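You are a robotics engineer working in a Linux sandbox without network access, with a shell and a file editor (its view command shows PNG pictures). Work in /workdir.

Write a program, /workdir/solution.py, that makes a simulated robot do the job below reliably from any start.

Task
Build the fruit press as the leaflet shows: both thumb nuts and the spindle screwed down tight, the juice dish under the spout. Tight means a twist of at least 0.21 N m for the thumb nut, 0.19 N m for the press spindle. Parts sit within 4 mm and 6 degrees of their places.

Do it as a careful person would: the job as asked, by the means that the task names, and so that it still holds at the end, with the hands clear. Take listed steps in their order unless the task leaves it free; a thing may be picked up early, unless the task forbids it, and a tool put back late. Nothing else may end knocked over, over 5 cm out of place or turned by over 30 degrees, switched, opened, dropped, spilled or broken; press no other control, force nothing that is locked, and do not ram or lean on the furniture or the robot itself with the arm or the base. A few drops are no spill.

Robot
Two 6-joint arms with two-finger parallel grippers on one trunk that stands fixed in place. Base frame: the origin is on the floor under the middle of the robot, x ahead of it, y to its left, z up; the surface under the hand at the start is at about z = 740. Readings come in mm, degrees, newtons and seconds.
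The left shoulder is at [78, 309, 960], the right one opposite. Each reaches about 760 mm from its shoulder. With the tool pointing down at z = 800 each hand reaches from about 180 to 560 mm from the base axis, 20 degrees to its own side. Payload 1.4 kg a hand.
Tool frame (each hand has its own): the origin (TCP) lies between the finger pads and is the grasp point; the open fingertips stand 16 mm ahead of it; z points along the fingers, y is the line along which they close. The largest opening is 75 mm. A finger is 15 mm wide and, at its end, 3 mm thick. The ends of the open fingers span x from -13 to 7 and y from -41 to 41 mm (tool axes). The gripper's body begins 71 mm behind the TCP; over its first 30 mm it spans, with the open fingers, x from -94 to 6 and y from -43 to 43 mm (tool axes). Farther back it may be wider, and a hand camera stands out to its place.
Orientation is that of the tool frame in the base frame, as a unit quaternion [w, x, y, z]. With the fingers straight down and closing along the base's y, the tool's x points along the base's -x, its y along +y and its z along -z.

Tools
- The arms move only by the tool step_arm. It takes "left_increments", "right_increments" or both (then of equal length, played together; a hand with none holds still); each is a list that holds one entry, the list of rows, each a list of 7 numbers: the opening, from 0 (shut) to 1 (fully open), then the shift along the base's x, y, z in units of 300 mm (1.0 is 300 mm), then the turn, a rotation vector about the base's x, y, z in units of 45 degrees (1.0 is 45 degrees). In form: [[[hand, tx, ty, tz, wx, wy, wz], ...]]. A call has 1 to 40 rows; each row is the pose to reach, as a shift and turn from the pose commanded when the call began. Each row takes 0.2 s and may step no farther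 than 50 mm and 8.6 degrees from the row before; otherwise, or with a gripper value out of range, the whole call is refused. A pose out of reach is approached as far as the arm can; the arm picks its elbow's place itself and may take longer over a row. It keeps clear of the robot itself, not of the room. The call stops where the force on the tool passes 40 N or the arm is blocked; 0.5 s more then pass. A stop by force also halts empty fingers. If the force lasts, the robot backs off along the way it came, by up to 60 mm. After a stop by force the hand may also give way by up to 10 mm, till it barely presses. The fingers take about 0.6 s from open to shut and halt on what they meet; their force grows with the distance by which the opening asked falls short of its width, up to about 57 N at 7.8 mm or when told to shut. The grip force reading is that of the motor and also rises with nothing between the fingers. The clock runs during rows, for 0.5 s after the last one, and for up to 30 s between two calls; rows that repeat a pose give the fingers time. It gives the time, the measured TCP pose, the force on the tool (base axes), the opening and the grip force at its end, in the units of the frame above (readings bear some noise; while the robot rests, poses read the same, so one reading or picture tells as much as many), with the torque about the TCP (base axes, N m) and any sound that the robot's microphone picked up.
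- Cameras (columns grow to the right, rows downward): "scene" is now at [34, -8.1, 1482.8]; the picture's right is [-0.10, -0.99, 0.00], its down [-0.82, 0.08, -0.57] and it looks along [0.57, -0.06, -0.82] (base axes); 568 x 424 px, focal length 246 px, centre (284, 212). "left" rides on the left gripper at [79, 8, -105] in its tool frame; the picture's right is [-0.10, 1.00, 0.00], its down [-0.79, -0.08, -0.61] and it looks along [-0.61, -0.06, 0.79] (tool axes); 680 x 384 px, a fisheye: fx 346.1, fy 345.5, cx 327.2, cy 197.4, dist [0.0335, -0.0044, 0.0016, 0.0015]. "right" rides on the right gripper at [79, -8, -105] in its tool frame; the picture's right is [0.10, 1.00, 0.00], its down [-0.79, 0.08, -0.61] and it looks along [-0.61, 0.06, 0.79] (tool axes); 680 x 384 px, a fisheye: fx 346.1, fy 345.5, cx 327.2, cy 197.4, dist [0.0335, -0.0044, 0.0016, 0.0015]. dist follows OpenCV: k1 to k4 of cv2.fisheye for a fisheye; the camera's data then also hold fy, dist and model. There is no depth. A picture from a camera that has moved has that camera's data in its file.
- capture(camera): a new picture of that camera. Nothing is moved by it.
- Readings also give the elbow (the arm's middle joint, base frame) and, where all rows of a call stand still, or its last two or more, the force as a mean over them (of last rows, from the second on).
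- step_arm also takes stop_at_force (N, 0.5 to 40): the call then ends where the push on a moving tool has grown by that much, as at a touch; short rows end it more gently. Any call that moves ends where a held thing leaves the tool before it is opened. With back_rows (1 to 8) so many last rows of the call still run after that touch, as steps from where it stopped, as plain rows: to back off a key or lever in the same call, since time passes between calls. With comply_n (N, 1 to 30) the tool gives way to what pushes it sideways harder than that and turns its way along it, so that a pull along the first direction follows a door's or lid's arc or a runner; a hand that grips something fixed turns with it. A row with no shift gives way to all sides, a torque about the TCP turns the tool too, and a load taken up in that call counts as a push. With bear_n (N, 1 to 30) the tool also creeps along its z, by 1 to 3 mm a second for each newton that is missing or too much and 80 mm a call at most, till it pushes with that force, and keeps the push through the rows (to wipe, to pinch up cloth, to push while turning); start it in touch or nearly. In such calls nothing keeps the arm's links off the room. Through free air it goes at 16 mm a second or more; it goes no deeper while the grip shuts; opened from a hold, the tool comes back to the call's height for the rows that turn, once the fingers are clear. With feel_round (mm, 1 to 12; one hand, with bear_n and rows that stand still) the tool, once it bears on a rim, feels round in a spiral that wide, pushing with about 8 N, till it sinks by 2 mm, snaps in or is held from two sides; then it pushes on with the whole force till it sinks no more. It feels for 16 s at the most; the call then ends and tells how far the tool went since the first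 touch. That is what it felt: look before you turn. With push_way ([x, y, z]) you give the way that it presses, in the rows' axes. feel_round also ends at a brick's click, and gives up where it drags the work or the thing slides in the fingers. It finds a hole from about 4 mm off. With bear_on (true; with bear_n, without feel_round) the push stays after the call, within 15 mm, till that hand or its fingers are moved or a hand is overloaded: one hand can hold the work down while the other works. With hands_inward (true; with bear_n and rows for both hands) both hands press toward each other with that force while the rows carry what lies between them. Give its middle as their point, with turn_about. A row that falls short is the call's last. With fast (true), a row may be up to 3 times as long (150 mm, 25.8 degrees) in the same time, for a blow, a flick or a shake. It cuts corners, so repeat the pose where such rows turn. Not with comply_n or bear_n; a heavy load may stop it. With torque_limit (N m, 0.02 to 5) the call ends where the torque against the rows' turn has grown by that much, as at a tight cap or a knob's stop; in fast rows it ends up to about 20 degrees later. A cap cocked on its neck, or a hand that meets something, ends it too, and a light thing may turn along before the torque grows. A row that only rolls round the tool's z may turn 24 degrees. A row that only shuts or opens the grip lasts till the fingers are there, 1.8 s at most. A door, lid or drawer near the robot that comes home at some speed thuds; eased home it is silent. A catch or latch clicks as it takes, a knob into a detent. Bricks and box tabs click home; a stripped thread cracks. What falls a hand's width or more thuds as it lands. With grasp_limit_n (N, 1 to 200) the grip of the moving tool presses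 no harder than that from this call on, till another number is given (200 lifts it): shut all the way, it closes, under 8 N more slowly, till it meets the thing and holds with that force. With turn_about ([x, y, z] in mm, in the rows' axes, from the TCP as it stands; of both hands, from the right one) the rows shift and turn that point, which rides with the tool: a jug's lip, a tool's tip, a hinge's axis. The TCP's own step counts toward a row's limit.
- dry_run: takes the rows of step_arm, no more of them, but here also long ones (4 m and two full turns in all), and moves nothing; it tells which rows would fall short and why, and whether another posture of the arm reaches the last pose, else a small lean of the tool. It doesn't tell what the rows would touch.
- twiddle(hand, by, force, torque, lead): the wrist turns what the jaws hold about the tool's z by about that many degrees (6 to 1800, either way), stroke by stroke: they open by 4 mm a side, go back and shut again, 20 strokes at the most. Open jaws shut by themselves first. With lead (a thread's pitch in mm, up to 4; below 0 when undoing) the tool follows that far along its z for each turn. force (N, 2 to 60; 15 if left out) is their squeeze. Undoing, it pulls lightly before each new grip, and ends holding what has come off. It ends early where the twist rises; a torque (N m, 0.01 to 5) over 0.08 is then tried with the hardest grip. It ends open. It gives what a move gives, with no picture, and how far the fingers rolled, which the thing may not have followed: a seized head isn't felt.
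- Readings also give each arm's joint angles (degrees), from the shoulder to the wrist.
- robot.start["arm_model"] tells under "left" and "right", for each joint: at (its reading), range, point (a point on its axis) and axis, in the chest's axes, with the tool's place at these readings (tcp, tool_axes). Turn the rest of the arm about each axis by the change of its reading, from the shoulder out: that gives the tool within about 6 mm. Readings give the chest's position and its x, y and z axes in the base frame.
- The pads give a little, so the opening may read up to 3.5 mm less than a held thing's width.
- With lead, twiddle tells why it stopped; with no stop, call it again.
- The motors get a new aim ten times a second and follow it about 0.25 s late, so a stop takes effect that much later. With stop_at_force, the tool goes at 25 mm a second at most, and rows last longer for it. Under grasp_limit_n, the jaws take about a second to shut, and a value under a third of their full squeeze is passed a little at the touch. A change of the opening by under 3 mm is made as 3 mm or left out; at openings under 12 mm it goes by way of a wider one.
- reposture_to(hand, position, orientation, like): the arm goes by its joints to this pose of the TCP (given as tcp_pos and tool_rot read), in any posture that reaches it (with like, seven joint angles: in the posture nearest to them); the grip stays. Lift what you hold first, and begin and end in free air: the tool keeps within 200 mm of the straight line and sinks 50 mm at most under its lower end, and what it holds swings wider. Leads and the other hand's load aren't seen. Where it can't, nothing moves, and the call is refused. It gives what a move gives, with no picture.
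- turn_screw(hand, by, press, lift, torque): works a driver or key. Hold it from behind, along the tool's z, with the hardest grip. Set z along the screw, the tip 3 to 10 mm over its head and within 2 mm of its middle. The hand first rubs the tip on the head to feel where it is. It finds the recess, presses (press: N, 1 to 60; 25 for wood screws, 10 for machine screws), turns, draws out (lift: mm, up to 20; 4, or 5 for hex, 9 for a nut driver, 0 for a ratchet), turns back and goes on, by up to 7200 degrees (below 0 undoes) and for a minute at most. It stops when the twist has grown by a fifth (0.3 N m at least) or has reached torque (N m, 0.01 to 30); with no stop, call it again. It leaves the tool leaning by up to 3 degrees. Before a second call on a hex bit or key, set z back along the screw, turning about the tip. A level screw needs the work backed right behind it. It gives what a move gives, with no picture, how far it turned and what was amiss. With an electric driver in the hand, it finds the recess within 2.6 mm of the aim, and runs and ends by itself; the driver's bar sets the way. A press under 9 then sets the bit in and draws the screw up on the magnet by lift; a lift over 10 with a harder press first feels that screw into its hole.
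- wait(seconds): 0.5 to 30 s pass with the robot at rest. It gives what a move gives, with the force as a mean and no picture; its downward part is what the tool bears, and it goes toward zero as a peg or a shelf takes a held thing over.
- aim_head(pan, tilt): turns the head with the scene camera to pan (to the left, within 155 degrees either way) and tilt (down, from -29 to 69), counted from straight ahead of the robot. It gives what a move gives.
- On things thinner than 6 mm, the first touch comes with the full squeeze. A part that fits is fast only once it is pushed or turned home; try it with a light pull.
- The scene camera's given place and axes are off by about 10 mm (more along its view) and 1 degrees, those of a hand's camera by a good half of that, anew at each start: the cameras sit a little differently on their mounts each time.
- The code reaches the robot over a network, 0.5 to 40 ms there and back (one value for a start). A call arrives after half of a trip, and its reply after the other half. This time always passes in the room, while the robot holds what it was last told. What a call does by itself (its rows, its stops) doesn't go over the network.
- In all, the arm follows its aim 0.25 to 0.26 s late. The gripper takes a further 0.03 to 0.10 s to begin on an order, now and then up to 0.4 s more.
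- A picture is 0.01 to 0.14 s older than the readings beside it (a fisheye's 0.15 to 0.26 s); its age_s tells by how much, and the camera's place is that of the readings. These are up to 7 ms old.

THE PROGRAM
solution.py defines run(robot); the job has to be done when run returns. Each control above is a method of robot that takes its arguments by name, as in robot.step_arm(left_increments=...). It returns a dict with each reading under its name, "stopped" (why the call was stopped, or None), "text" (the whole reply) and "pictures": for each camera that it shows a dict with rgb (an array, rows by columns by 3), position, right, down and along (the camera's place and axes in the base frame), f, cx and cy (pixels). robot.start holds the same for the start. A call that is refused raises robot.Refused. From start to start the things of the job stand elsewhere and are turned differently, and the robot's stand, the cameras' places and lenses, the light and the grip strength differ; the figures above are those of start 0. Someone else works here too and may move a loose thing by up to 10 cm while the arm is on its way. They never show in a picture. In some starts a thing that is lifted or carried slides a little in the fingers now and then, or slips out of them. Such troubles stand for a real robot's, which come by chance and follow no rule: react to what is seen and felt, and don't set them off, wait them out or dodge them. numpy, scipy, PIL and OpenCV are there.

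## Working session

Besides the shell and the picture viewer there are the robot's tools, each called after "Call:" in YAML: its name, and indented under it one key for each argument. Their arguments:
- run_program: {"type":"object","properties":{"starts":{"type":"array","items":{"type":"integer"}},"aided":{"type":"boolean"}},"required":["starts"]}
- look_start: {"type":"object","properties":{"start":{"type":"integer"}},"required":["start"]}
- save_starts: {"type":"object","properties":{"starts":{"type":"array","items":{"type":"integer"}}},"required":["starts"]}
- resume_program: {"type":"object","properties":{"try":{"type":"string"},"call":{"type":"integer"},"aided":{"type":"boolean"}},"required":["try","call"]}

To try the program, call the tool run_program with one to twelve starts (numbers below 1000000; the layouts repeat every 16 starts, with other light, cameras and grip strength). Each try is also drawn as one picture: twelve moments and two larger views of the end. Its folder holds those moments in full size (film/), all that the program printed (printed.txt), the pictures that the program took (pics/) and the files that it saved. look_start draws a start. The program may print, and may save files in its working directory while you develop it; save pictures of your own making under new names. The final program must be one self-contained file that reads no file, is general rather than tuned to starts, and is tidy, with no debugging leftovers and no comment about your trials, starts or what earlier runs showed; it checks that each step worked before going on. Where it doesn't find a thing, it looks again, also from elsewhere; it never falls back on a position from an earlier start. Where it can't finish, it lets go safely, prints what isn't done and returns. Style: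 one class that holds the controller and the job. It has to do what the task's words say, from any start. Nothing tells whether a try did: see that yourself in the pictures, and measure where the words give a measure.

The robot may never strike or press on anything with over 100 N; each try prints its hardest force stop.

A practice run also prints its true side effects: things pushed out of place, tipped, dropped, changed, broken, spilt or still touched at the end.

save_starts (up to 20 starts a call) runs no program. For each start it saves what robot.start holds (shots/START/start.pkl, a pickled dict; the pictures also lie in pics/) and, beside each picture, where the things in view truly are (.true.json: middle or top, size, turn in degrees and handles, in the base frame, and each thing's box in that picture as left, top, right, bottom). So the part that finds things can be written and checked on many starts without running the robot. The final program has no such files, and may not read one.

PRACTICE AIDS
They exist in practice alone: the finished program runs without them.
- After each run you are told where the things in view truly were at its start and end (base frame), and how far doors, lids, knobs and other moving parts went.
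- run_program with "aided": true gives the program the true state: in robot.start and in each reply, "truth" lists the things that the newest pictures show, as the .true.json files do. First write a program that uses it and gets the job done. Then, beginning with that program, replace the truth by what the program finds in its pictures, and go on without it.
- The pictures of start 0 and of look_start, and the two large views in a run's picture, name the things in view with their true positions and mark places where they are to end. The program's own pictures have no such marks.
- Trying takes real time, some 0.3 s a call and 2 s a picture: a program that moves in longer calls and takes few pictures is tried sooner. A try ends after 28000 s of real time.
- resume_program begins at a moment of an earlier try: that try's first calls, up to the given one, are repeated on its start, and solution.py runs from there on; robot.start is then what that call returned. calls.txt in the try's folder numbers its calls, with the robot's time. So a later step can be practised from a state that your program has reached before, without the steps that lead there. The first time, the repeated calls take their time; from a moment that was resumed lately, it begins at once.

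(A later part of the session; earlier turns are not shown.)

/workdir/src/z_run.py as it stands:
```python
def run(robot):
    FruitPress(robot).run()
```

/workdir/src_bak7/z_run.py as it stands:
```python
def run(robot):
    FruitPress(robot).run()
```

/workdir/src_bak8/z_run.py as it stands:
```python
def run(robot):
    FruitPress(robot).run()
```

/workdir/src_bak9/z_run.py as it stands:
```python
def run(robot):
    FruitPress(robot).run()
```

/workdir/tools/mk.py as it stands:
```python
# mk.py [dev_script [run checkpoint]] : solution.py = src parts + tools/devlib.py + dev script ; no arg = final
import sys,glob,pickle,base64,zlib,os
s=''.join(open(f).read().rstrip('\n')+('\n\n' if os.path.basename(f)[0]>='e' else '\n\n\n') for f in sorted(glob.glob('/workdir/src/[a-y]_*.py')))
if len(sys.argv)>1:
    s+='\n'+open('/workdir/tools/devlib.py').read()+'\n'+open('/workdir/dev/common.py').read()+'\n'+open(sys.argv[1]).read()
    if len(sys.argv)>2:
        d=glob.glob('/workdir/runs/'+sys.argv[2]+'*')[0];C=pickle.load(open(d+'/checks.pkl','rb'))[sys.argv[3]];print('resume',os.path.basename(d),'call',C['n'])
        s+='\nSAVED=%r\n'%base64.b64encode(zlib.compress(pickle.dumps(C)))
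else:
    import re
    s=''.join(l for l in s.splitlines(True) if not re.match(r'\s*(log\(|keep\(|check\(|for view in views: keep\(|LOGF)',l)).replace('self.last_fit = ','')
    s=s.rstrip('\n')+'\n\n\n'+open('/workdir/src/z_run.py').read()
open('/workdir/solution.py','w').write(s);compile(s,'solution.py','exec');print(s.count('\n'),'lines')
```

```bash
cd /workdir; ls runs/052_start70; grep -il "leant" runs/052_start*/*.txt; for s in 70 86 67 63 72 73 74 75 76 77 78 79; do echo "$s: $(grep -c 'left the tool' runs/052_start$s/out.txt) slips; $(grep -c 'MISSED' runs/052_start$s/out.txt) missed; $(grep -c 'no way' runs/052_start$s/out.txt) noway"; done; cat tools/stat.py
```

```text
calls.txt
checks.pkl
film
film.png
out.txt
pics
printed.txt
shots.pkl
solution.py
70: 0 slips; 0 missed; 0 noway
86: 0 slips; 0 missed; 0 noway
67: 0 slips; 0 missed; 0 noway
63: 0 slips; 0 missed; 3 noway
72: 0 slips; 0 missed; 1 noway
73: 0 slips; 0 missed; 3 noway
74: 0 slips; 0 missed; 0 noway
75: 0 slips; 0 missed; 0 noway
76: 0 slips; 0 missed; 1 noway
77: 0 slips; 0 missed; 1 noway
78: 0 slips; 0 missed; 0 noway
79: 0 slips; 0 missed; 4 noway
import re,sys,glob,numpy as np
for f in sorted(glob.glob('/workdir/runs/%s*/out.txt'%sys.argv[1])):
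    L=open(f).read().split('\n');out=[];cur=None;n=0
    for l in L:
        if l.startswith('=='): n+=1;cur=dict(n=n,name=re.sub(r' (left|right).*','',l[2:]).strip(),g=[],e=0,miss=0,s=0);out.append(cur)
        elif cur and l.startswith(' see'):
            cur['g'].append(np.array(re.search(r'grip \[(.*?)\]',l).group(1).split(),float));p=l.split();cur['miss']+=p[5]=='False'
        elif cur and l.startswith('entered'): cur['e']+=1
        elif cur and l.startswith('sight'): cur['s']=max(cur['s'],np.linalg.norm(np.array(re.search(r'\[(.*?)\]',l).group(1).split(),float)[:2]))
    s=''
    for c in out:
        if not c['g']: continue
        G=np.array(c['g']);t=np.linalg.norm(G[:,:3],axis=1).max();r=np.linalg.norm(G[:,3:],axis=1).max()
        if t>3.5 or r>3 or c['e']>1 or c['miss']>1 or c['s']>6: s+=' %d%s(%.0fmm %.0fdeg e%d miss%d s%.0f)'%(c['n'],c['name'].split()[-1],t,r,c['e'],c['miss'],c['s'])
    print(f.split('/')[3][4:],s)
```

View /workdir/runs/052_start70/film.png

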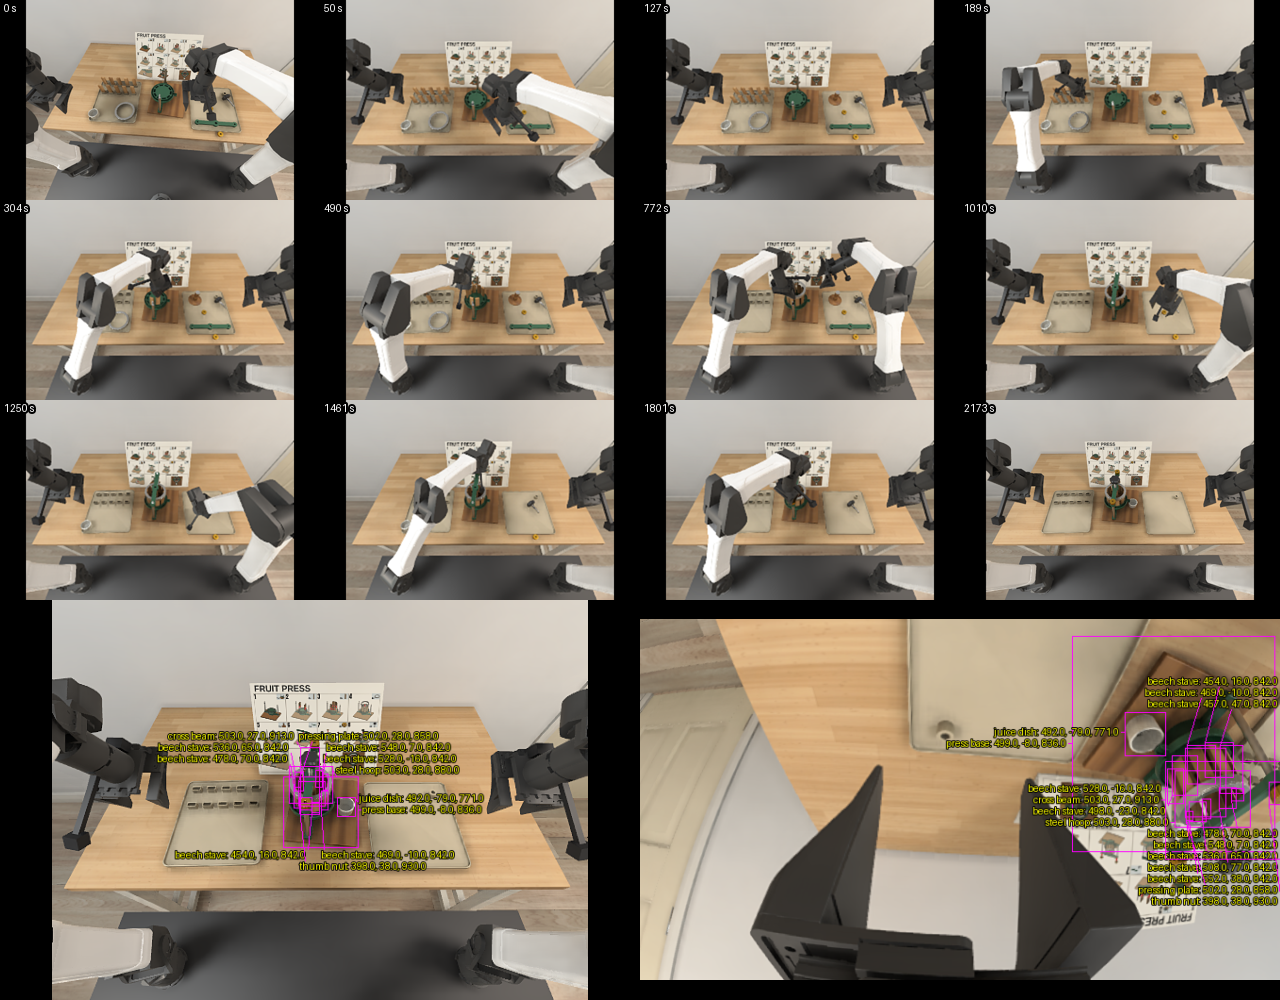

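```bash
cd /workdir && python tools/mk.py && grep -n "^class \|^def \|^# ---" solution.py | wc -l && grep -n "def go_look" solution.py && grep -n "log(\|keep(\|check(" solution.py | head; n=$(grep -n "return self.look(arm)" solution.py | head -1 | cut -d: -f1); sed -n "$((n+1)),$((n+430))p" solution.py
```

```text
2101 lines
104
1231:    def go_look(self, arm, points, distance, swing=0.0, slant=40.0, skip=(), shun=None):
592:    return lambda colours: np.log(colours + 8) @ tint
597:    slope = np.sqrt(sum(cv2.Sobel(np.log(colours + 8), -1, k, 1 - k) ** 2 for k in (0, 1)).mean(axis=2))

    # -- finding the press ------------------------------------------------------------------------
    def spot_press(self, pan):
        """The fit of the press at the greenest place that the head sees."""
        self.note(self.robot.aim_head(pan=pan, tilt=55))
        time.sleep(0.3)
        picture = self.robot.capture(camera="scene")["pictures"]["scene"]
        view = make_view(picture, given_place(picture))
        green = (view.soft[..., 1] - view.soft[..., 0]) / (view.soft.mean(axis=2) + 20)
        row, column = np.unravel_index(cv2.GaussianBlur(np.minimum(green, 0.3), (0, 0), 7).argmax(), green.shape)
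        middle = on_level(view, (column, row), BLOCK_HEIGHT - 10) + 8 * UP
        return max((locate([view], PRESS, shift(*middle) @ spin(2, yaw), scatter(9, 9, 9, 1, 1, 6), tries=1)
                    for yaw in range(0, 360, 15)), key=lambda f: f.count)

    def calibrate(self, arm, settled):
        """Learn the arm's errors from views of the press; tells in how many it was found."""
        found = 0
        for swing, slant, distance in CALIBRATION:
            view = self.go_look(arm, self.press()[:3, 3] + 3 * UP, distance, swing * arm.side, slant)
            self.learn_fingers(view)
            if not settled and not found:
                ways = [locate([view], PRESS, self.press() @ half, scatter(16, 16, 12, 2, 2, 3)) for half in HALVES]
                self.state[3] += 180 * (ways[1].count > ways[0].count)
            found += self.learn_press(view)
        self.park(arm)
        return found

    def find_press(self):
        """Find the press with the head, then measure it and the arms with the hands' cameras."""
        for pan in (0, 20, -20):
            spot = self.spot_press(pan)
            if spot.share < 0.35:
                continue
            self.state[[0, 1, 3]] = *spot.pose[:2, 3], bearing(spot.pose[:, 0])
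            self.spread[[0, 1, 3], [0, 1, 3]] += 15 ** 2, 15 ** 2, 2 ** 2
            self.unseen = placed(UNSEEN, shift(*self.state[:3])).solids
            if self.calibrate(self.right, False) > 2 and self.calibrate(self.left, True) > 2:
                return
        raise RuntimeError("the press is not to be seen")

    # -- finding the parts ------------------------------------------------------------------------
    def table(self):
        return self.state[2] + TABLE

    def all(self, *sorts):
        return [thing for thing in self.things if any(thing.kind is sort for sort in sorts)]

    def loose(self, sort):
        return [thing for thing in self.all(sort) if thing.seat is None]

    def all_sure(self):
        return all(thing.sure for thing in self.things)

    def trays(self):
        return self.all(TRAY, RACK, CADDY)

    def floor_at(self, points):
        """The height of the table, the tray or the press's board there."""
        floors = [(self.press() @ shift(-35.8), (108.8, 123.6), BOARD - TABLE)]
        floors += [(tray.pose, (151, 137), TRAY_FLOOR) for tray in self.trays()]
        points = np.insert(np.asarray(points)[..., :2], 2, self.table(), axis=-1)
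        return self.table() + np.max([height * (np.abs(apply(inverse(t), points)[..., :2]) < size).all(axis=-1)
                                      for t, size, height in floors], axis=0)

    def confirm(self, views, model, start, spread, others):
        """Fit a shape in the three views that show it best."""
        def worth(view):
            return len(visible_edges(view, model, start, others)) / np.linalg.norm(view.place[:3, 3] - start[:3, 3])
        return locate(sorted(views, key=worth)[:-4:-1], model, start, spread, others)

    def leads(self, sort, views):
        """The places where something of the tint and the size of a kind lies, each with its lie, likeliest first."""
        known = placed(FRAME, self.press()).solids + self.solids(*self.trays())
        masks, leads = [clear_pixels(view, known, self.table() + 4) for view in views], []
        floors = np.full(GRID.shape[:2], self.table() + 3) if sort is TRAY else self.floor_at(GRID)
        searches = [(way, tint_map(sort.tint), (0, 4, 13)) for way in sort.lies]
        for way, measure, bands in searches + [(STAVE.lies[1], plainness, (-4, -4, 4))] * (sort is STAVE):
            value, seen = top_view(views, masks, floors + way.level, measure)
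            if sort is TRAY:
                value = np.clip(value, *np.percentile(value[seen > 0], (25, 85)))
            found = spots(value, seen, sort.shape, way, 6 if sort is STAVE else 4, bands)
            leads += [(merit, place, way) for merit, place in found]
        return [lead[1:] for lead in sorted(leads, key=lambda lead: -lead[0])]

    def guesses(self, sort, views, askew):
        """Fits of a kind of thing at the places where one may lie, each with its lie, the best first.

        With askew, it is supposed to rest partly on a rim or on something else.
        """
        others, fits = placed(PRESS, self.press()).solids + self.solids(), []
        for place, way in self.leads(sort, views):
            if sort is TRAY and any(np.linalg.norm(place[:2, 3] - t.pose[:2, 3]) < 250 for t in self.trays()):
                continue
            place = shift(z=self.table() if sort is TRAY else self.floor_at(place[:3, 3]) + 7 * askew) @ place
            starts = [place @ spin(2, 360 * k / way.guesses) @ way.pose for k in range(way.guesses)]
            sizes = (6, 6, 1, .2, .2, 1.5) if sort is TRAY else (4, 4, 2, 1.5, 1.5, 3.5 + way.guesses / 4)
            sizes = np.add(sizes, np.multiply(askew, (1, 1, 3, 4, 4, 1)))
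            fits.append((max((self.confirm(views, sort.sought, start, doubt_of(sort, start, *sizes), others)
                              for start in starts), key=evidence), way))
            if beyond_doubt(sort, fits[-1][0]):
                break
        return sorted(fits, key=lambda pair: -evidence(pair[0]))

    def look_round(self, point, distance):
        """Pictures of a point on the table from three sides."""
        arm = self.left if point[1] > self.state[1] else self.right
        self.park(self.other(arm))
        views = [self.go_look(arm, point, distance, swing, slant) for swing, slant in ((0, 20), (45, 35), (-45, 35))]
        return views

    def closer(self, sort, guess):
        """The fit of a thing in pictures from near by, or None if they don't bear the guess out."""
        views = self.look_round(apply(guess.pose, sort.shape.edges[:, :3]).mean(axis=0), 220)
        others = placed(PRESS, self.press()).solids + self.solids()
        spread = doubt_of(sort, guess.pose, 3, 3, 2, 2, 2, 3)
        found = self.confirm(views, sort.sought, guess.pose, spread, others)
        fits = [locate([view], sort.sought, found.pose, spread / 3, others) for view in views]
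        count = sum(f.count for f in fits)
        return found if count > 50 and count > sort.least * sum(f.count / max(f.share, 0.01) for f in fits) else None

    def hunt(self, sort, views):
        """Look through the views for a thing of a kind that is not known yet, and note it if it is there."""
        fits = self.guesses(sort, views, False)
        if sort is not TRAY and not beyond_doubt(sort, fits[0][0]):
            fits = sorted(fits + self.guesses(sort, views, True), key=lambda pair: -evidence(pair[0]))
        tried = []
        for found, way in fits:
            if len(tried) == 3 or any(np.linalg.norm(found.pose[:3, 3] - point) < 12 for point in tried):
                continue
            tried.append(found.pose[:3, 3])
            if not beyond_doubt(sort, found):
                found = self.closer(sort, found) if sort is not TRAY and found.share > 0.33 else None
            if found:
                floor = self.table() if sort is TRAY else self.floor_at((found.pose @ inverse(way.pose))[:3, 3])
                if found.pose[2, 3] < floor + way.pose[2, 3] + 4:
                    found.pose[2, 3] = floor + way.pose[2, 3]
                self.things.append(new_thing(sort, found.pose))
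                return True
        return False

    def survey(self, arm):
        """Pictures of the arm's side of the table."""
        self.park(self.other(arm))
        middle = np.append(self.state[:2], self.table())
        middle[:2] += 25 * flat(120 * self.surveys)[:2] * (self.surveys > 0)
        views = [self.go_look(arm, middle + (ahead, aside * arm.side, 0), distance, swing * arm.side, slant)
                 for ahead, aside, distance, swing, slant in SURVEY]
        return views

    def staves_in(self, tray, views):
        """The pose of a tray as its staves tell it, and the poses of the staves that stand in its pockets."""
        others = placed(PRESS, self.press()).solids + self.solids(*self.trays())
        model = join(TRAY.shape, *(placed(STANDING, pocket) for pocket in POCKETS))
        rack = self.confirm(views, model, tray.pose, scatter(3, 3, 1, .2, .2, .7), others).pose
        rack[2, 3], staves = tray.pose[2, 3], []
        for pocket in POCKETS:
            beside = [s for other in POCKETS if other is not pocket for s in placed(STANDING, rack @ other).solids]
            upright, leaning = (self.confirm(views, STANDING, rack @ pocket, scatter(1, 1, .5, tilt, tilt, .5),
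                                             others + beside) for tilt in (0.7, 3.5))
            if leaning.share > max(upright.share + 0.12, 0.55) and leaning.count > 40:
                staves.append(leaning.pose)
            elif upright.share > 0.45 and upright.count > 20:
                staves.append(rack @ pocket)
        return rack, staves

    def find_leaflet(self, views):
        """Look for the leaflet behind the press, where the arms keep out till it is found."""
        if not self.all(LEAFLET):
            start, press = shift(self.state[0] + 140, self.state[1], self.table()), placed(PRESS, self.press()).solids
            found = self.confirm(views, LEAFLET.shape, start, scatter(15, 30, 1, .3, .7, 3), press)
            if found.share > 0.45:
                self.things.append(new_thing(LEAFLET, found.pose))

    def find_trays(self, views):
        """Find both trays, and the staves that stand in the pockets of one of them."""
        if not (self.hunt(TRAY, views) and self.hunt(TRAY, views)):
            raise RuntimeError("a tray is not to be seen")
        trays = sorted(self.trays(), key=lambda tray: -tray.pose[1, 3])
        for tray in trays:
            tray.pose, tray.kind, tray.shape = tray.pose @ HALVES[int(tray.pose[0, 0] < 0)], CADDY, CADDY.shape
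        rack, place, staves = max(((tray, *self.staves_in(tray, views)) for tray in trays), key=lambda t: len(t[2]))
        rack.pose, rack.kind, rack.shape = place if staves else rack.pose, RACK, RACK.shape
        self.things += [new_thing(STAVE, stave) for stave in staves]

    def take_stock(self):
        """Find the leaflet, the trays and all the parts that are not in the press yet."""
        self.unseen = placed(UNSEEN, shift(*self.state[:3])).solids
        self.losses += [thing.pose[:2, 3] for thing in self.things if not thing.sure]
        views = self.survey(self.right) + self.survey(self.left)
        for point in self.losses[-2:]:
            views += self.look_round(np.append(point, self.table()) + 30 * flat(120 * self.surveys), 280)
        self.surveys += 1
        self.things = [thing for thing in self.things if thing.seat is not None or thing.kind is LEAFLET]
        self.find_leaflet(views)
        self.find_trays(views)
        for sort, count in PARTS:
            while len(self.all(sort)) < count and self.hunt(sort, views):
                pass
        self.unseen = [] if self.all(LEAFLET) else placed(BEHIND_PRESS, shift(*self.state[:3])).solids
        if all(len(self.all(sort)) >= count for sort, count in PARTS):
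            self.losses = []

    # -- planning a grasp -------------------------------------------------------------------------
    def merit(self, arm, room, poses, opening):
        """How comfortable a series of tool poses is; below zero it cannot be done."""
        postures = [self.posture_for(arm, t) for t in poses]
        least = min(7, min(slack(q) for q in postures) / 2 - 1.5)
        for q in postures:
            least = least if least < 0 else min(least, room(q, opening), max((q[2] - 33) / 2.4, q[2] / 60))
        return least

    def way_in(self, t):
        """The tool poses by which the hand comes to a grasp at t; the first gives a view of it."""
        return [shift(z=30) @ t @ shift(z=-30), shift(z=22) @ t @ shift(z=-10), shift(z=10) @ t, t]

    def at_seat(self, seat, way):
        """The pose of a part that is a step of way (in the press's axes) short of its seat."""
        return self.press() @ shift(*way) @ seat

    def placing(self, arm, room, place, grip, width):
        """The best merit of putting a part in its berth with a grip, and the seat turned to suit."""
        seats = [place.seat @ turn for turn in place.kind.seatings]
        merits = [self.merit(arm, room, [self.at_seat(seat, way) @ grip for way in place.path[::-1]], width + 5)
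                  for seat in seats]
        return max(merits), seats[int(np.argmax(merits))]

    def taking(self, arm, room, sort, grasp, width):
        merit = self.merit(arm, room, [*self.way_in(grasp)[::-1], shift(z=30) @ grasp], width + sort.spare)
        return merit if merit < 0 else min(merit, self.merit(arm, room, [grasp], width + 2))

    def placings(self, place, things, more=(), usable=None):
        """The arms and grips with which a part can be put in a berth, each with its merit and its seat."""
        options = []
        for arm in self.arms:
            room = self.roomer(arm, [*self.obstacles(*things), *more], alone=True)
            for rank, (grip, width, cost) in enumerate(place.kind.grips):
                if usable is None or (arm.side, rank) in usable:
                    merit, seat = self.placing(arm, room, place, grip, width)
                    options += [SimpleNamespace(arm=arm, rank=rank, grip=grip, width=width, room=merit, seat=seat,
                                                cost=cost + 0.01 * abs(lean(grip) - 150))] * int(merit > 0)
        return options

    def plan_for(self, thing, options, takings, where=None):
        """The option that leaves the most room at both ends and a view of the thing, or None.

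        takings remembers the merits of taking the thing; where is a pose to suppose for it.
        """
        where = thing.pose if where is None else where
        sort, solids, best = thing.kind, self.obstacles(thing), None
        rooms = {arm.side: self.roomer(arm, solids, alone=True) for arm in self.arms}
        for option, (number, turn) in itertools.product(options, enumerate(sort.turns)):
            arm, grasp, key = option.arm, where @ turn @ option.grip, (option.arm.side, option.rank, number)
            if key not in takings:
                takings[key] = self.taking(arm, rooms[arm.side], sort, grasp, option.width)
            score = (min(takings[key], option.room) + 0.15 * (takings[key] + option.room) - option.cost
                     - 1.5 / (0.2 + max(takings[key], 0)) + 3 * (arm.side * (where[1, 3] - self.state[1]) > 0))
            if takings[key] > 0 and (best is None or score > best.score):
                eye, points = apply(shift(z=10) @ grasp, arm.mount[:3, 3]), apply(grasp, [(0, 0, 2), (4, 0, 8)])
                score -= 4 * hidden(solids, np.zeros((0, 4)), eye, points).mean()
                if best is None or score > best.score:
                    best = SimpleNamespace(**vars(option), thing=thing, turn=turn, score=score)
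        return best

    def neighbours(self, place):
        """The solids of the staves that will stand beside a stave's slot."""
        return [s for turn in (-72, -36, 36, 72) if place.kind is STAVE
                for s in placed(STAVE.shape, self.press() @ spin(2, turn) @ place.seat).solids]

    def plan(self, place, things):
        """Choose a part for a berth, and how to take it, so that the other berths can still be filled."""
        later = [b for b in self.open_berths(place.kind) if b is not place]
        takings, table = [{} for _ in things], []
        for goal in [place, *later][:len(things)]:
            options = self.placings(goal, things, self.neighbours(goal) if table else ())
            table.append([self.plan_for(thing, options, known) for thing, known in zip(things, takings)])
        worth = np.array([[plan.score if plan else -30 for plan in plans] for plans in table], float)
        worth[0] *= np.where(worth[0] > -30, 3, 30)
        return table[0][linear_sum_assignment(worth, maximize=True)[1][0]]

    def slot_order(self, slots):
        """The slots that would be hardest to reach among their neighbours come first, then the far ones."""
        def ease(slot):
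            options = self.placings(slot, staves, self.neighbours(slot))
            plans = [self.plan_for(stave, options, known) for stave, known in zip(staves, takings)]
            best = max([plan.room - plan.cost for plan in plans if plan], default=-9)
            return min(best, 3) - 0.001 * (self.press() @ slot.seat)[0, 3]
        staves = self.loose(STAVE)
        takings = [{} for _ in staves]
        return sorted(slots, key=ease)

    def stations(self, thing):
        """Free, level places on and between the trays, as berths in which to set a thing down.

        Those for standing come first. The spindle may roll, so it has to stay within a tray's rim.
        """
        sort, stack, random = thing.kind, stacked(self.obstacles(thing)), np.random.default_rng(len(self.things))
        corners = np.vstack([apply(tray.pose, TRAY.shape.edges[:, :3])[:, :2] for tray in self.trays()])
        anywhere = (*corners.min(axis=0), 0), (*corners.max(axis=0), 360)
        origin = *thing.pose[:2, 3], bearing(thing.pose[:, 0])
        for way in sort.lies:
            for *spot, turn in [*random.uniform(*anywhere, (250, 3)), *random.normal(origin, (14, 14, 3), (40, 3))]:
                floor = shift(*spot, self.floor_at((*spot, 0)))
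                rest = floor @ spin(2, turn) @ way.pose
                ground = np.vstack([apply(rest, sort.shape.edges[:, :3])[:, :2], spot])
                floors = self.floor_at([ground + 10 * flat(turn)[:2] for turn in range(0, 360, 90)])
                if np.ptp(floors) > 0 or (sort is SPINDLE and floors.min() != self.table() + TRAY_FLOOR):
                    continue
                if gaps(stack, np.insert(ground, [2, 2], [floor[2, 3] + 16, 0], axis=1)).min() > 11:
                    yield berth(sort, inverse(self.press()) @ rest, 0, [], np.outer((20, 2), UP))

    def relay(self, thing, place, shun=None):
        """A plan for setting a thing down elsewhere, from where it can go on to a berth in one or two moves.

        It is not set down near the thing given as shun.
        """
        sort, takings = thing.kind, {}
        anyhow = [SimpleNamespace(arm=arm, rank=rank, grip=grip, width=width, room=0, cost=0)
                  for arm in self.arms for rank, (grip, width, _) in enumerate(sort.grips)]
        self.plan_for(thing, anyhow, takings)
        usable = {key[:2] for key, merit in takings.items() if merit > 0}
        goals, plans = [self.placings(place, [thing])], []
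        for station in self.stations(thing) if usable else ():
            if shun and np.linalg.norm((self.press() @ station.seat - shun.pose)[:2, 3]) < 140:
                continue
            plan = self.plan_for(thing, self.placings(station, [thing], usable=usable), takings)
            plans += [(plan, self.press() @ station.seat)] * int(plan is not None and plan.room > 0.8)
            if len(plans) == 60:
                break
        uprights = [station for station in self.stations(thing) if lean(station.seat) < 1]
        uprights = uprights[::1 + len(uprights) // 6]
        goals.append([option for station in uprights for option in self.placings(station, [thing])])
        for options in goals:
            onward = [(self.plan_for(thing, options, {}, rest), plan) for plan, rest in plans]
            pairs = [(min(then.score, plan.score + 6), plan) for then, plan in onward if then]
            if pairs:
                return max(pairs, key=lambda pair: pair[0])[1]
        return None

    # -- taking -----------------------------------------------------------------------------------
    def presence(self, view, thing, spread):
        """The fit of a thing near where it is thought to be, with the number of its edge samples that are in sight."""
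        model = STANDING if thing.kind is STAVE and lean(thing.pose) < 30 else thing.shape
        others = placed(PRESS, self.press()).solids + self.solids(thing)
        return locate([view], model, thing.pose, spread, others), len(visible_edges(view, model, thing.pose, others))

    def sight(self, plan, view, spread):
        """Correct the pose of the thing that the hand is about to take; gives the covariance that is left.

        A standing stave keeps its turn, which its pocket tells better; if gripped askew it would jam there.
        """
        thing = plan.thing
        if thing.kind is STAVE and lean(thing.pose) < 30:
            spread = spread * np.outer(*[(1, 1, 1, 1, 1, 0.05)] * 2)
        for wider in (1, 4):
            found, shown = self.presence(view, thing, wider * spread)
            if found.share > min(thing.kind.least - 0.05, 0.5) and found.count >= 10:
                roll = spin(2, bearing((inverse(thing.pose) @ found.pose)[:, 0]) * (thing.kind is SPINDLE))
                thing.pose, plan.grip, plan.seat = found.pose, inverse(roll) @ plan.grip, plan.seat @ roll
                return found.spread
            if shown < 25:
                return spread
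        thing.sure = False
        raise RuntimeError("the %s is not where it was" % thing.kind.name)

    def approach(self, plan):
        """Bring the open hand over a thing, looking at it on the way; tells whether all lies as the plan supposed."""
        arm, thing, sort = plan.arm, plan.thing, plan.thing.kind
        thing.pose = thing.pose @ plan.turn
        before = thing.pose @ plan.grip
        self.park(self.other(arm))
        self.go(arm, self.way_in(before)[0], min(plan.width + sort.spare, WIDEST))
        view = self.look(arm)
        spread = self.sight(plan, view, doubt_of(sort, thing.pose, 3.5, 3.5, 2, 1, 1, 2.5))
        for other in self.near(thing, 200):
            found, shown = self.presence(view, other, doubt_of(other.kind, other.pose, 4, 4, 2, 1, 1, 2))
            other.sure = shown < 45 or found.share > 0.22
        if (np.abs(offset(before, thing.pose @ plan.grip)) > (8, 8, 8, 12, 12, 12)).any() or not self.all_sure():
            return False
        thing.sure, before = False, thing.pose @ plan.grip
        if self.glide(arm, list(zip(self.way_in(before)[1:3], (6, 4))), stop_at_force=18):
            raise RuntimeError("the hand met something on its way to the %s" % sort.name)
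        self.sight(plan, self.look(arm), 2 * spread + scatter(1, 1, 1, .3, .3, .5))
        thing.sure = (np.abs(offset(before, thing.pose @ plan.grip)) > (5, 5, 5, 9, 9, 9)).any()
        return not thing.sure

    def home_in(self, arm, goal):
        """Lower the hand to a pose, making up for what the soft joints leave undone."""
        aim = shift(z=-1.5) @ goal
        for _ in range(3):
            if self.glide(arm, [(aim, 2)], stop_at_force=18):
                raise RuntimeError("the %s hand met something" % arm.name)
            miss = offset(goal, self.hand(arm))[:3]
            if np.abs(miss - 0.7 * UP).max() < 1.7:
                break
            aim = shift(*np.clip(-0.7 * miss, -4, 4)) @ aim

    def grasp(self, plan):
        """Shut the fingers on the thing that the hand has come to, and lift it."""
        arm, thing, sort = plan.arm, plan.thing, plan.thing.kind
        self.home_in(arm, thing.pose @ plan.grip)
        self.jaws(arm, 0, grasp_limit_n=sort.squeeze)
        pads = plan.grip @ shift(z=8)
        slip = offset(shift(z=8), inverse(self.hand(arm)) @ thing.pose @ pads)
        if not -4 - sort.wobble / 2 < arm.opening - plan.width < 2.5:
            raise RuntimeError("the fingers missed the %s" % sort.name)
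        arm.grip, arm.load = nudge(shift(z=8), slip * (1, 0, 1, 0, 1, 0)) @ inverse(pads), thing
        arm.width, arm.burden = arm.opening, sort.weight
        self.state[GRIP], self.spread[GRIP], self.spread[:, GRIP] = 0, 0, 0
        self.doubt_grip(arm, 1.5, 1.5, sort.wobble)
        under_spout = sort is DISH and np.linalg.norm(self.astray(arm, LATER_PARTS[-1].seat)[:2]) < 20
        out = shift(*self.press()[:3, 0] * -22 * under_spout) @ self.hand(arm)
        room = self.roomer(arm, self.obstacles())
        legs = [(out, 3)] * int(under_spout)
        for lift in (16, 24, 32, 50, 70, 90):
            t = shift(z=lift) @ out
            if slack(self.posture_for(arm, t)) < -2 or (lift > 32 and self.merit(arm, room, [t], arm.opening) <= 1):
                break
            legs.append((t, 4 if lift <= 32 else 10))
        if self.glide(arm, legs):
            raise RuntimeError("the %s did not come up" % sort.name)

    def covers(self, other, thing):
        """Whether another thing would be caught if this one were lifted."""
        points = np.vstack([apply(shift(z=lift) @ thing.pose, thing.shape.edges[:, :3]) for lift in range(4, 50, 8)])
        return gaps(stacked(placed(other.shape, other.pose).solids), np.insert(points, 3, 0, axis=1)).min() < 0

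    def near(self, thing, reach):
        """The other loose parts within reach of a thing, the nearest first."""
        def distance(other):
            return np.linalg.norm((other.pose - thing.pose)[:2, 3])
```

```bash
cd /workdir && n=$(grep -n "return self.look(arm)" solution.py | head -1 | cut -d: -f1); sed -n "$((n+431)),\$p" solution.py
```

```text
        others = [t for t in self.things if t is not thing and t.seat is None and t.kind.grips]
        return sorted([t for t in others if distance(t) < reach], key=distance)

    def choose(self, place):
        """A plan for the next move towards filling a berth, and whether it leads straight there."""
        things = self.loose(place.kind)
        free = [t for t in things if t.kind is STAVE or not any(self.covers(other, t) for other in self.near(t, 200))]
        fallen = [[thing] for thing in free if lean(thing.pose) > 30]
        for group in filter(None, [*fallen, [thing for thing in free if lean(thing.pose) <= 30]]):
            plan = self.plan(place, group)
            if plan:
                return plan, True
        moves = [(thing, place, None) for thing in free]
        for thing in things:
            others = sorted(self.near(thing, 150), key=lambda other: not self.covers(other, thing))
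            moves += [(other, self.open_berths(other.kind)[0], thing) for other in others[:2]]
        for move in moves:
            plan = self.relay(*move)
            if plan:
                return plan, False
        things[0].sure = False
        raise RuntimeError("no grip suits the %s" % place.kind.name)

    def fetch(self, place):
        """Take up a part for a berth, first moving it or its neighbours if no grip suits.

        Gives the plan that was followed, or None if there is no such part on the table.
        """
        for _ in range(6):
            if not self.loose(place.kind) or not self.all_sure():
                self.take_stock()
            if not self.loose(place.kind):
                return None
            plan, direct = self.choose(place)
            if self.approach(plan):
                self.grasp(plan)
                if direct:
                    return plan
                self.set_down(plan.arm, plan.seat)
        raise RuntimeError("the %s cannot be taken" % place.kind.name)

    def doubt_grip(self, arm, slide, swing, wobble):
        """Allow that the held thing has slid or swung between the pads, or has moved in a way that they resist."""
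        carry, wobble = lever(self.grip(arm)[:3, 3] - 8 * UP), min(wobble, arm.load.kind.wobble)
        self.spread[GRIP, GRIP] += carry @ scatter(slide, min(0.6 * wobble, 1), slide, wobble, swing, wobble) @ carry.T

    def holds(self, arm):
        return arm.load is not None and arm.opening > max(arm.width - 6, 4)

    # -- placing ----------------------------------------------------------------------------------
    def measure(self, arm, view):
        """Find the held thing and the press in the same picture."""
        if not self.holds(arm):
            raise RuntimeError("the %s has slipped out" % arm.load.kind.name)
        press = self.learn_press(view)
        others = placed(PRESS, self.press()).solids + self.solids(arm.load)
        noise, spread = scatter(.15, .15, .4, .15, .15, .3), self.spread
        found = self.learn(view, arm.load.shape, lambda state: self.held(arm, state), noise, others, 0.5)
        if not found and (view.arm is arm or len(visible_edges(view, arm.load.shape, self.held(arm), others)) > 40):
            self.spread = spread.copy()
            self.doubt_grip(arm, 4, 8, 6)
            found = self.learn(view, arm.load.shape, lambda state: self.held(arm, state), noise, others, 0.6)
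            self.spread = self.spread if found or view.arm is arm else spread
        return np.array([press, found], int)

    def hand_at(self, arm, seat, way):
        return self.at_seat(seat, way) @ inverse(self.grip(arm))

    def astray(self, arm, seat):
        """How far the held thing is from its seat, in the press's axes."""
        return offset(seat, inverse(self.press()) @ self.held(arm))

    def glance(self, arm):
        """See whether the held thing has slid in the fingers."""
        self.doubt_grip(arm, 1.3, 2.3, min(0.4 * arm.load.kind.wobble, 0.6))
        return self.measure(arm, self.look(arm))

    def bring(self, arm, seat, way):
        """Carry the held thing to a step of way short of its seat."""
        self.go(arm, self.hand_at(arm, seat, way), lifts=(18, 10, 30, 3))
        self.glance(arm)
        self.glide(arm, [(self.hand_at(arm, seat, way), 3)])

    def line_up(self, arm, seat, way, marks):
        """Measure the held thing, which hovers a step of way short of its seat, from three sides."""
        for _ in range(3):
            found, shun = 0, bearing(self.camera(arm)[:3, 2] - self.camera(arm)[:3, 1])
            for _ in range(2):
                view = self.go_look(self.other(arm), apply(self.at_seat(seat, way), marks), 220, 0, 50, shun=shun)
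                found += self.measure(arm, view)
                shun = bearing(view.place[:3, 2])
            aside, found = found[1], found + self.measure(arm, self.look(arm))
            if not found.all() or (arm.load.kind is SPINDLE and not aside):
                break
            if (np.abs(self.astray(arm, seat) - np.append(way, (0, 0, 0))) < (7, 7, 9, 4, 4, 10)).all():
                return
            self.park(self.other(arm))
            self.bring(arm, seat, way)
        raise RuntimeError("the %s is not seen over its place" % arm.load.kind.name)

    def circle_down(self, arm, seat, high, low, sway, trim, pitch=3.0):
        """Lower the held thing between two heights over its seat, circling a little so that it finds its way."""
        heights = np.linspace(high, low, 6 * round((high - low) / pitch) + 1)
        ways = [sway * flat(60 * k) + height * UP for k, height in enumerate(heights[:-1])] + [low * UP]
        self.glide(arm, [(self.hand_at(arm, seat, way + trim), 4) for way in ways], stop_at_force=14)
        return self.astray(arm, seat)[:3]

    def enter(self, arm, place, seat):
        """Start the held thing into what receives it, and lower it to where it is let go."""
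        rim, hover, inside = place.rim, (place.rim + 8) * UP, place.rim - place.depth
        self.bring(arm, seat, hover)
        for sway, pitch in ((0.9, 3), (1.4, 2), (2.0, 1.3), (2.6, 1.3), (1.4, 1.3), (3.2, 1.3)):
            self.line_up(arm, seat, hover, place.marks)
            self.glide(arm, [(self.hand_at(arm, seat, hover + 5 * UP), 3)])
            trim = np.clip(self.circle_down(arm, seat, rim + 11, rim + 5, sway, np.zeros(3)), -4, 4) * (-0.8, -0.8, 0)
            if self.circle_down(arm, seat, rim + 4, rim - 8, sway, trim, pitch)[2] > inside - 1:
                self.circle_down(arm, seat, rim - 8, rim - 11.5, sway, trim)
            self.glance(arm)
            if place.kind.thread:
                self.measure(arm, self.look(self.other(arm)))
            if self.astray(arm, seat)[2] < inside:
                break
            self.glide(arm, [(self.hand_at(arm, seat, hover + 3 * UP), 3)])
            self.doubt_grip(arm, 1, 2, 0.3)
        else:
            raise RuntimeError("the %s does not go in" % place.kind.name)
        if place.path[-1, 2] == 0:
            legs = [(self.hand_at(arm, seat, 10 * UP), 4), (self.hand_at(arm, seat, -3 * UP), 2)]
            self.glide(arm, legs, stop_at_force=12)
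            if self.astray(arm, seat)[2] > 8:
                raise RuntimeError("the %s does not go down" % place.kind.name)

    def slide_in(self, arm, place, seat):
        """Set the held thing down short of its seat and slide it there."""
        aside = place.path[0] * (1, 1, 0)
        self.bring(arm, seat, aside + 10 * UP)
        self.line_up(arm, seat, aside + 10 * UP, place.marks)
        self.glide(arm, [(self.hand_at(arm, seat, aside - 2.5 * UP), 2)], stop_at_force=12)
        aim = -1.0 * UP
        for _ in range(4):
            self.glide(arm, [(self.hand_at(arm, seat, aim), 2)], stop_at_force=12)
            self.glance(arm)
            self.measure(arm, self.look(self.other(arm)))
            miss = self.astray(arm, seat)[:3]
            if np.linalg.norm(miss[:2]) < 1.3:
                return
            aim = aim - np.clip(0.8 * miss, -3, 3) * (1, 1, 0)

    def let_go(self, arm):
        """Open the fingers a little and draw them away."""
        thing, arm.burden = arm.load, 0.0
        if thing.kind.weight > 1:
            self.send(arm, [self.posture(arm)] * 3)
        self.jaws(arm, arm.opening + (6 if thing.kind is STAVE else 10))
        thing.pose, arm.load = self.held(arm), None
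        self.withdraw(arm)

    def withdraw(self, arm):
        legs = zip(self.way_in(self.hand(arm))[2::-1], (3, 5, 8))
        self.glide(arm, list(itertools.takewhile(lambda leg: slack(self.posture_for(arm, leg[0])) > 0, legs)))

    def set_down(self, arm, seat):
        """Put the held thing on a free place, given in the press's frame."""
        thing = arm.load
        self.park(self.other(arm))
        self.bring(arm, seat, 12 * UP)
        self.glide(arm, [(self.hand_at(arm, seat, -4.5 * UP), 2)], stop_at_force=10)
        self.let_go(arm)
        thing.pose[2, 3], thing.sure = (self.press() @ seat)[2, 3], True

    def put_away(self, arm):
        """Set the held thing down on the free place that is nearest to where it was taken from."""
        thing, grip, origin = arm.load, inverse(self.grip(arm)), inverse(self.press()) @ arm.load.pose
        self.glide(arm, [(t, 4) for t in (shift(z=lift) @ self.hand(arm) for lift in (15, 30))
                         if slack(self.posture_for(arm, t)) > 0], stop_at_force=18)
        room = self.roomer(arm, self.obstacles(), alone=True)
        for station in sorted(self.stations(thing),
                              key=lambda s: lean(s.seat) + np.linalg.norm((s.seat - origin)[:2, 3]) / 10):
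            merit, seat = self.placing(arm, room, station, grip, arm.opening + 5)
            if merit > 1:
                return self.set_down(arm, seat)
        raise RuntimeError("there is no place to set the %s down" % thing.kind.name)

    def inspect(self, thing, views):
        """How far a thing lies from its seat, in the press's axes, or None if it is not seen there."""
        for view in views:
            self.learn_press(view)
        start = self.where(thing)
        model = stave_shape(SLOT_DEPTH) if thing.kind is STAVE else thing.shape
        sizes = (.3, .3, 3, 1.5, 1.5, 1) if thing.kind is STAVE else (2.5, 2.5, 3, 2, 2, 1)
        result = locate(views, model, start, doubt_of(thing.kind, start, *sizes),
                        placed(PRESS, self.press()).solids + self.solids(thing))
        miss = offset(thing.seat, inverse(self.press()) @ result.pose)
        return miss if result.share > max(thing.kind.least - 0.1, 0.45) and result.count > 18 else None

    def seen_at(self, thing, reach):
        """How far a thing is from its seat, if it is seen there within reach, at once or from two more sides."""
        def good(miss):
            return miss is not None and np.linalg.norm(miss[:2]) < reach and (np.abs(miss[2:5]) < (5, 6, 6)).all()

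        miss = self.inspect(thing, [self.look(arm) for arm in self.arms])
        if not good(miss):
            points = apply(self.where(thing), thing.shape.edges[::9, :3] * (1.2, 1.2, 1))
            miss = self.inspect(thing, [self.go_look(arm, points, 210, 0, 45, skip=[thing]) for arm in self.arms])
        return miss if good(miss) else None

    def sits(self, thing):
        return self.seen_at(thing, 3.0 if thing.kind is DISH else 10 if thing.kind is HOOP else 4.5) is not None

    def centre(self, hoop):
        """Where the staves lean to one side, take the hoop together with one of them and shift it to the middle."""
        for _ in range(4):
            miss = self.seen_at(hoop, 10)
            if miss is None:
                raise RuntimeError("the hoop is not seen on the staves")
            if np.linalg.norm(miss[:2]) < 2.3:
                return
            choices = []
            for arm in self.arms:
                room = self.roomer(arm, self.obstacles(hoop), alone=True)
                grasps = [self.press() @ hoop.seat @ turn @ grip for turn in ROUND for grip, _, _ in HOOP.grips]
                choices += [(self.merit(arm, room, self.way_in(t), 36) - 0.02 * (180 - lean(t)), arm, t)
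                            for t in grasps]
            _, arm, grasp = max(choices, key=lambda choice: choice[0])
            grasp, aside = inverse(self.press()) @ grasp, miss[:3] * (1, 1, 0)
            self.park(self.other(arm))
            self.go(arm, self.way_in(self.at_seat(grasp, aside))[0], 36)
            self.learn_press(self.look(arm))
            self.glide(arm, list(zip(self.way_in(self.at_seat(grasp, aside))[1:3], (6, 4))), stop_at_force=14)
            self.home_in(arm, self.at_seat(grasp, aside))
            self.jaws(arm, 0, grasp_limit_n=12)
            self.glide(arm, [(self.at_seat(grasp, -0.15 * aside - UP), 0.5)], stop_at_force=14)
            self.jaws(arm, 32)
            self.withdraw(arm)
        raise RuntimeError("the hoop does not stay in the middle")

    # -- screwing ---------------------------------------------------------------------------------
    def sweep(self, arm, thing, points, opening):
        """The tilt and the headings, clockwise, with which an arm can best turn a thing at these points."""
        room, best = self.roomer(arm, self.obstacles(thing), alone=True), SimpleNamespace(score=0, arm=arm)
        headings = self.facing(arm, points[0]) + np.arange(125, -126, -5)
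        for tilt in range(0, 66, 5):
            free = [self.merit(arm, room, [pinch(p, heading, tilt) for p in points], opening) > 1
                    for heading in headings]
            for able, run in itertools.groupby(zip(free, headings), key=lambda pair: pair[0]):
                run = [heading for _, heading in run]
                score = able * (min(run[0] - run[-1], 180) - 2 * tilt + 100)
                way = self.way_in(pinch(points[0], np.mean(run), tilt))
                if score > best.score and len(run) > 8 and self.merit(arm, room, way, opening) > 0:
                    best = SimpleNamespace(score=score, arm=arm, tilt=tilt, first=run[0], last=run[-1])
        return best

    def arc(self, sweep, point, first, last):
        headings = np.linspace(first, last, int(np.ceil(abs(last - first) / 7.5)) + 1)
        return [self.posture_for(sweep.arm, pinch(point, heading, sweep.tilt)) for heading in headings]

    def twist(self, arm, point):
        """The torque with which the hand turns what it holds clockwise about the upright through point."""
        force, torque = (np.array(self.reading[arm.name + key]) for key in ("_contact_force", "_ft_torque"))
        return (torque + np.cross(self.hand(arm)[:3, 3] - point, force) / 1000)[2]

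    def stroke(self, sweep, thing, point, first, last, hard=False, **options):
        """Take hold at one heading, turn to another and let go; gives why it stopped, and the twist at the end."""
        arm, thread = sweep.arm, thing.kind.thread
        here = first + wrap(bearing(self.hand(arm)[:, 1]) - 90 - first + 90) - 90
        blocked = self.send(arm, self.arc(sweep, point, here, first), thread.opening)
        self.jaws(arm, 0, grasp_limit_n=thread.squeeze * (1.4 if hard else 1))
        if blocked or abs(arm.opening - thread.width + 2) > 6:
            raise RuntimeError("the fingers missed the %s" % thing.kind.name)
        stopped = self.send(arm, self.arc(sweep, point, first, last), **options)
        twist = self.twist(arm, point)
        self.jaws(arm, thread.opening)
        return stopped, twist

    def tighten(self, sweep, thing, point, heading):
        """Short strokes, ever firmer till the twist is ample; gives the twist that they reach.

        They begin at several headings, since the pads hold well only between the ridges of the rim.
        """
        for hard, half in ((False, 5.5), (True, 8), (True, 10)):
            twist = max(self.stroke(sweep, thing, point, middle + half, middle - half, hard)[1]
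                        for middle in heading + np.array([10, 0, -10]))
            if twist > 1.5 * TIGHT:
                break
        return twist

    def screw(self, thing):
        """Turn a thing that sits on its thread down to its berth, stroke by stroke, till it is tight."""
        thread, home = thing.kind.thread, thing.berth.seat

        def point(seat):
            return apply(self.press() @ seat, (0, 0, thread.height))

        sweep = max((self.sweep(arm, thing, [point(thing.seat), point(home)], thread.opening) for arm in self.arms),
                    key=lambda s: s.score)
        if not sweep.score:
            raise RuntimeError("no room to turn the %s" % thing.kind.name)
        arm, middle, span = sweep.arm, (sweep.first + sweep.last) / 2, min(sweep.first - sweep.last, 180)
        self.park(self.other(arm))
        self.go(arm, self.way_in(pinch(point(thing.seat), middle, sweep.tilt))[0], thread.opening)
        self.learn_press(self.look(arm))
        way = self.way_in(pinch(point(thing.seat), middle, sweep.tilt))
        if self.glide(arm, list(zip(way[1:], (6, 4, 2))), stop_at_force=18):
            raise RuntimeError("the hand met something on its way to the %s" % thing.kind.name)
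        tight = False
        for _ in range(int((thread.rest / thread.pitch + 3) * 360 / span)):
            stopped, twist = self.stroke(sweep, thing, point(thing.seat), middle + span / 2, middle - span / 2,
                                         torque_limit=0.4)
            thing.seat = shift(z=max(thing.seat[2, 3] - home[2, 3] - thread.pitch * span / 360, 0)) @ home
            if stopped or twist > 0.22:
                twist = self.tighten(sweep, thing, point(thing.seat), middle)
                tight = twist > TIGHT
                if tight:
                    break
        self.withdraw(arm)
        thing.seat = home
        if not tight or not self.sits(thing):
            raise RuntimeError("the %s does not get tight" % thing.kind.name)
        print("The %s is tight at %.2f N m." % (thing.kind.name, twist))

    # -- the job ----------------------------------------------------------------------------------
    def occupant(self, place):
        return next((thing for thing in self.things if thing.berth is place), None)

    def open_berths(self, sort):
        return [place for place in BERTHS if place.kind is sort and self.occupant(place) is None]

    def adopt(self, thing, place, seat):
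        """Count a thing that was let go over a berth as part of the press if it is seen to sit there."""
        thing.seat = shift(z=place.kind.thread.rest) @ seat if place.kind.thread else seat
        thing.sure = self.sits(thing)
        thing.berth, thing.seat = (place, thing.seat) if thing.sure else (None, None)
        return thing.sure

    def put_in(self, place):
        plan = self.fetch(place)
        if plan is None:
            self.things.append(new_thing(place.kind, self.press() @ place.seat))
            if not self.adopt(self.things[-1], place, place.seat):
                self.things.pop()
                raise RuntimeError("no %s is to be seen" % place.kind.name)
            return
        arm, thing = plan.arm, plan.thing
        self.glance(arm)
        room = self.roomer(arm, self.obstacles(), alone=True)
        merit, seat = self.placing(arm, room, place, inverse(self.grip(arm)), plan.width)
        seat = seat if merit > 0 and place.kind is not STAVE else plan.seat
        try:
            (self.slide_in if place.kind is DISH else self.enter)(arm, place, seat)
        except RuntimeError:
            if self.holds(arm) or np.linalg.norm(self.astray(arm, seat)[:2]) > 15:
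                raise
        self.let_go(arm)
        if not self.adopt(thing, place, seat):
            raise RuntimeError("the %s does not sit in its place" % place.kind.name)

    def clear_hands(self):
        """Get both hands empty and into free air."""
        for arm in self.arms:
            if self.holds(arm):
                self.put_away(arm)
            elif arm.load is not None or arm.asked == 0:
                if arm.load is not None:
                    arm.load.pose, arm.load, arm.burden = self.held(arm), None, 0.0
                self.jaws(arm, arm.opening + 12)
                self.withdraw(arm)
            elif self.roomer(arm, self.obstacles())(self.posture(arm), arm.opening) < 10:
                self.withdraw(arm)

    def persist(self, step, *arguments):
        """Carry out a step, clearing the hands and trying anew where it goes wrong."""
        for left in range(5, -1, -1):
            try:
                if left < 5:
                    self.clear_hands()
                return step(*arguments)
            except self.troubles as trouble:
                if not left:
                    raise
                print("Trying again: %s." % trouble)

    def install(self, place):
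        if self.occupant(place) is None:
            self.put_in(place)
        if place.kind.thread:
            self.screw(self.occupant(place))
        if place.kind is HOOP or place.kind is PLATE:
            self.centre(self.all(HOOP)[0])

    def build(self, undone):
        """Fill the berths in the leaflet's order, striking each off the list of those undone."""
        self.persist(self.find_press)
        self.persist(self.take_stock)
        for group in (FIRST_STAVES, OTHER_STAVES, LATER_PARTS):
            for place in group if group is LATER_PARTS else self.slot_order(group):
                self.persist(self.install, place)
                undone[:] = [other for other in undone if other is not place]

    def run(self):
        undone = list(BERTHS)
        try:
            self.build(undone)
            print("The fruit press is built.")
        except self.troubles as trouble:
            print("Giving up, as %s. Not done: %s." % (trouble, ", ".join(place.kind.name for place in undone)))
        for step in (self.clear_hands, lambda: self.park(self.left), lambda: self.park(self.right)):
            try:
                step()
            except self.troubles as trouble:
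                print("A hand could not be cleared: %s." % trouble)


def run(robot):
    FruitPress(robot).run()
```

```bash
cd /workdir && sed -n 1,40p solution.py
```

```text
"""Builds the fruit press: staves, hoop, pressing plate, cross beam, thumb nuts, spindle and juice dish.

Every thing is found by fitting a model of its edges to pictures. The press serves to calibrate the arms,
each part is lined up under the cameras of both hands, and it is seen to sit before the next is fetched.
"""
import functools
import itertools
import time
from types import SimpleNamespace

import cv2
import numpy as np
from scipy.optimize import linear_sum_assignment
from scipy.spatial import ConvexHull
from scipy.spatial.distance import cdist
from scipy.spatial.transform import Rotation

# ---------------------------------------------------------------------------
# Poses: 4 x 4 matrices, lengths in mm, angles in degrees
# ---------------------------------------------------------------------------
UP = np.array([0.0, 0.0, 1.0])
LEVEL = np.eye(4)


def unit(v):
    v = np.asarray(v, float)
    return v / (np.linalg.norm(v, axis=-1, keepdims=True) + 1e-12)


def pose(point=(0, 0, 0), axes=None):
    result = np.eye(4)
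    result[:3, 3] = point
    if axes is not None:
        result[:3, :3] = axes
    return result


def shift(x=0.0, y=0.0, z=0.0):
    return pose((x, y, z))
```

```bash
cd /workdir && cat tools/mk.py; grep -n "last_fit" solution.py; grep -n -B2 "return views" solution.py; grep -n -B3 "return views" src/f_find.py; python -m pyflakes solution.py 2>&1 | head
```

```text
# mk.py [dev_script [run checkpoint]] : solution.py = src parts + tools/devlib.py + dev script ; no arg = final
import sys,glob,pickle,base64,zlib,os
s=''.join(open(f).read().rstrip('\n')+('\n\n' if os.path.basename(f)[0]>='e' else '\n\n\n') for f in sorted(glob.glob('/workdir/src/[a-y]_*.py')))
if len(sys.argv)>1:
    s+='\n'+open('/workdir/tools/devlib.py').read()+'\n'+open('/workdir/dev/common.py').read()+'\n'+open(sys.argv[1]).read()
    if len(sys.argv)>2:
        d=glob.glob('/workdir/runs/'+sys.argv[2]+'*')[0];C=pickle.load(open(d+'/checks.pkl','rb'))[sys.argv[3]];print('resume',os.path.basename(d),'call',C['n'])
        s+='\nSAVED=%r\n'%base64.b64encode(zlib.compress(pickle.dumps(C)))
else:
    import re
    s=''.join(l for l in s.splitlines(True) if not re.match(r'\s*(log\(|keep\(|check\(|for view in views: keep\(|LOGF)',l)).replace('self.last_fit = ','')
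    s=s.rstrip('\n')+'\n\n\n'+open('/workdir/src/z_run.py').read()
open('/workdir/solution.py','w').write(s);compile(s,'solution.py','exec');print(s.count('\n'),'lines')
1364-        self.park(self.other(arm))
1365-        views = [self.go_look(arm, point, distance, swing, slant) for swing, slant in ((0, 20), (45, 35), (-45, 35))]
1366:        return views
--
1403-        views = [self.go_look(arm, middle + (ahead, aside * arm.side, 0), distance, swing * arm.side, slant)
1404-                 for ahead, aside, distance, swing, slant in SURVEY]
1405:        return views
111-        self.park(self.other(arm))
112-        views = [self.go_look(arm, point, distance, swing, slant) for swing, slant in ((0, 20), (45, 35), (-45, 35))]
113-        for view in views: keep(self, view, "seek")
114:        return views
--
153-        views = [self.go_look(arm, middle + (ahead, aside * arm.side, 0), distance, swing * arm.side, slant)
154-                 for ahead, aside, distance, swing, slant in SURVEY]
155-        for view in views: keep(self, view, "survey")
156:        return views
python3.13: No module named pyflakes
```

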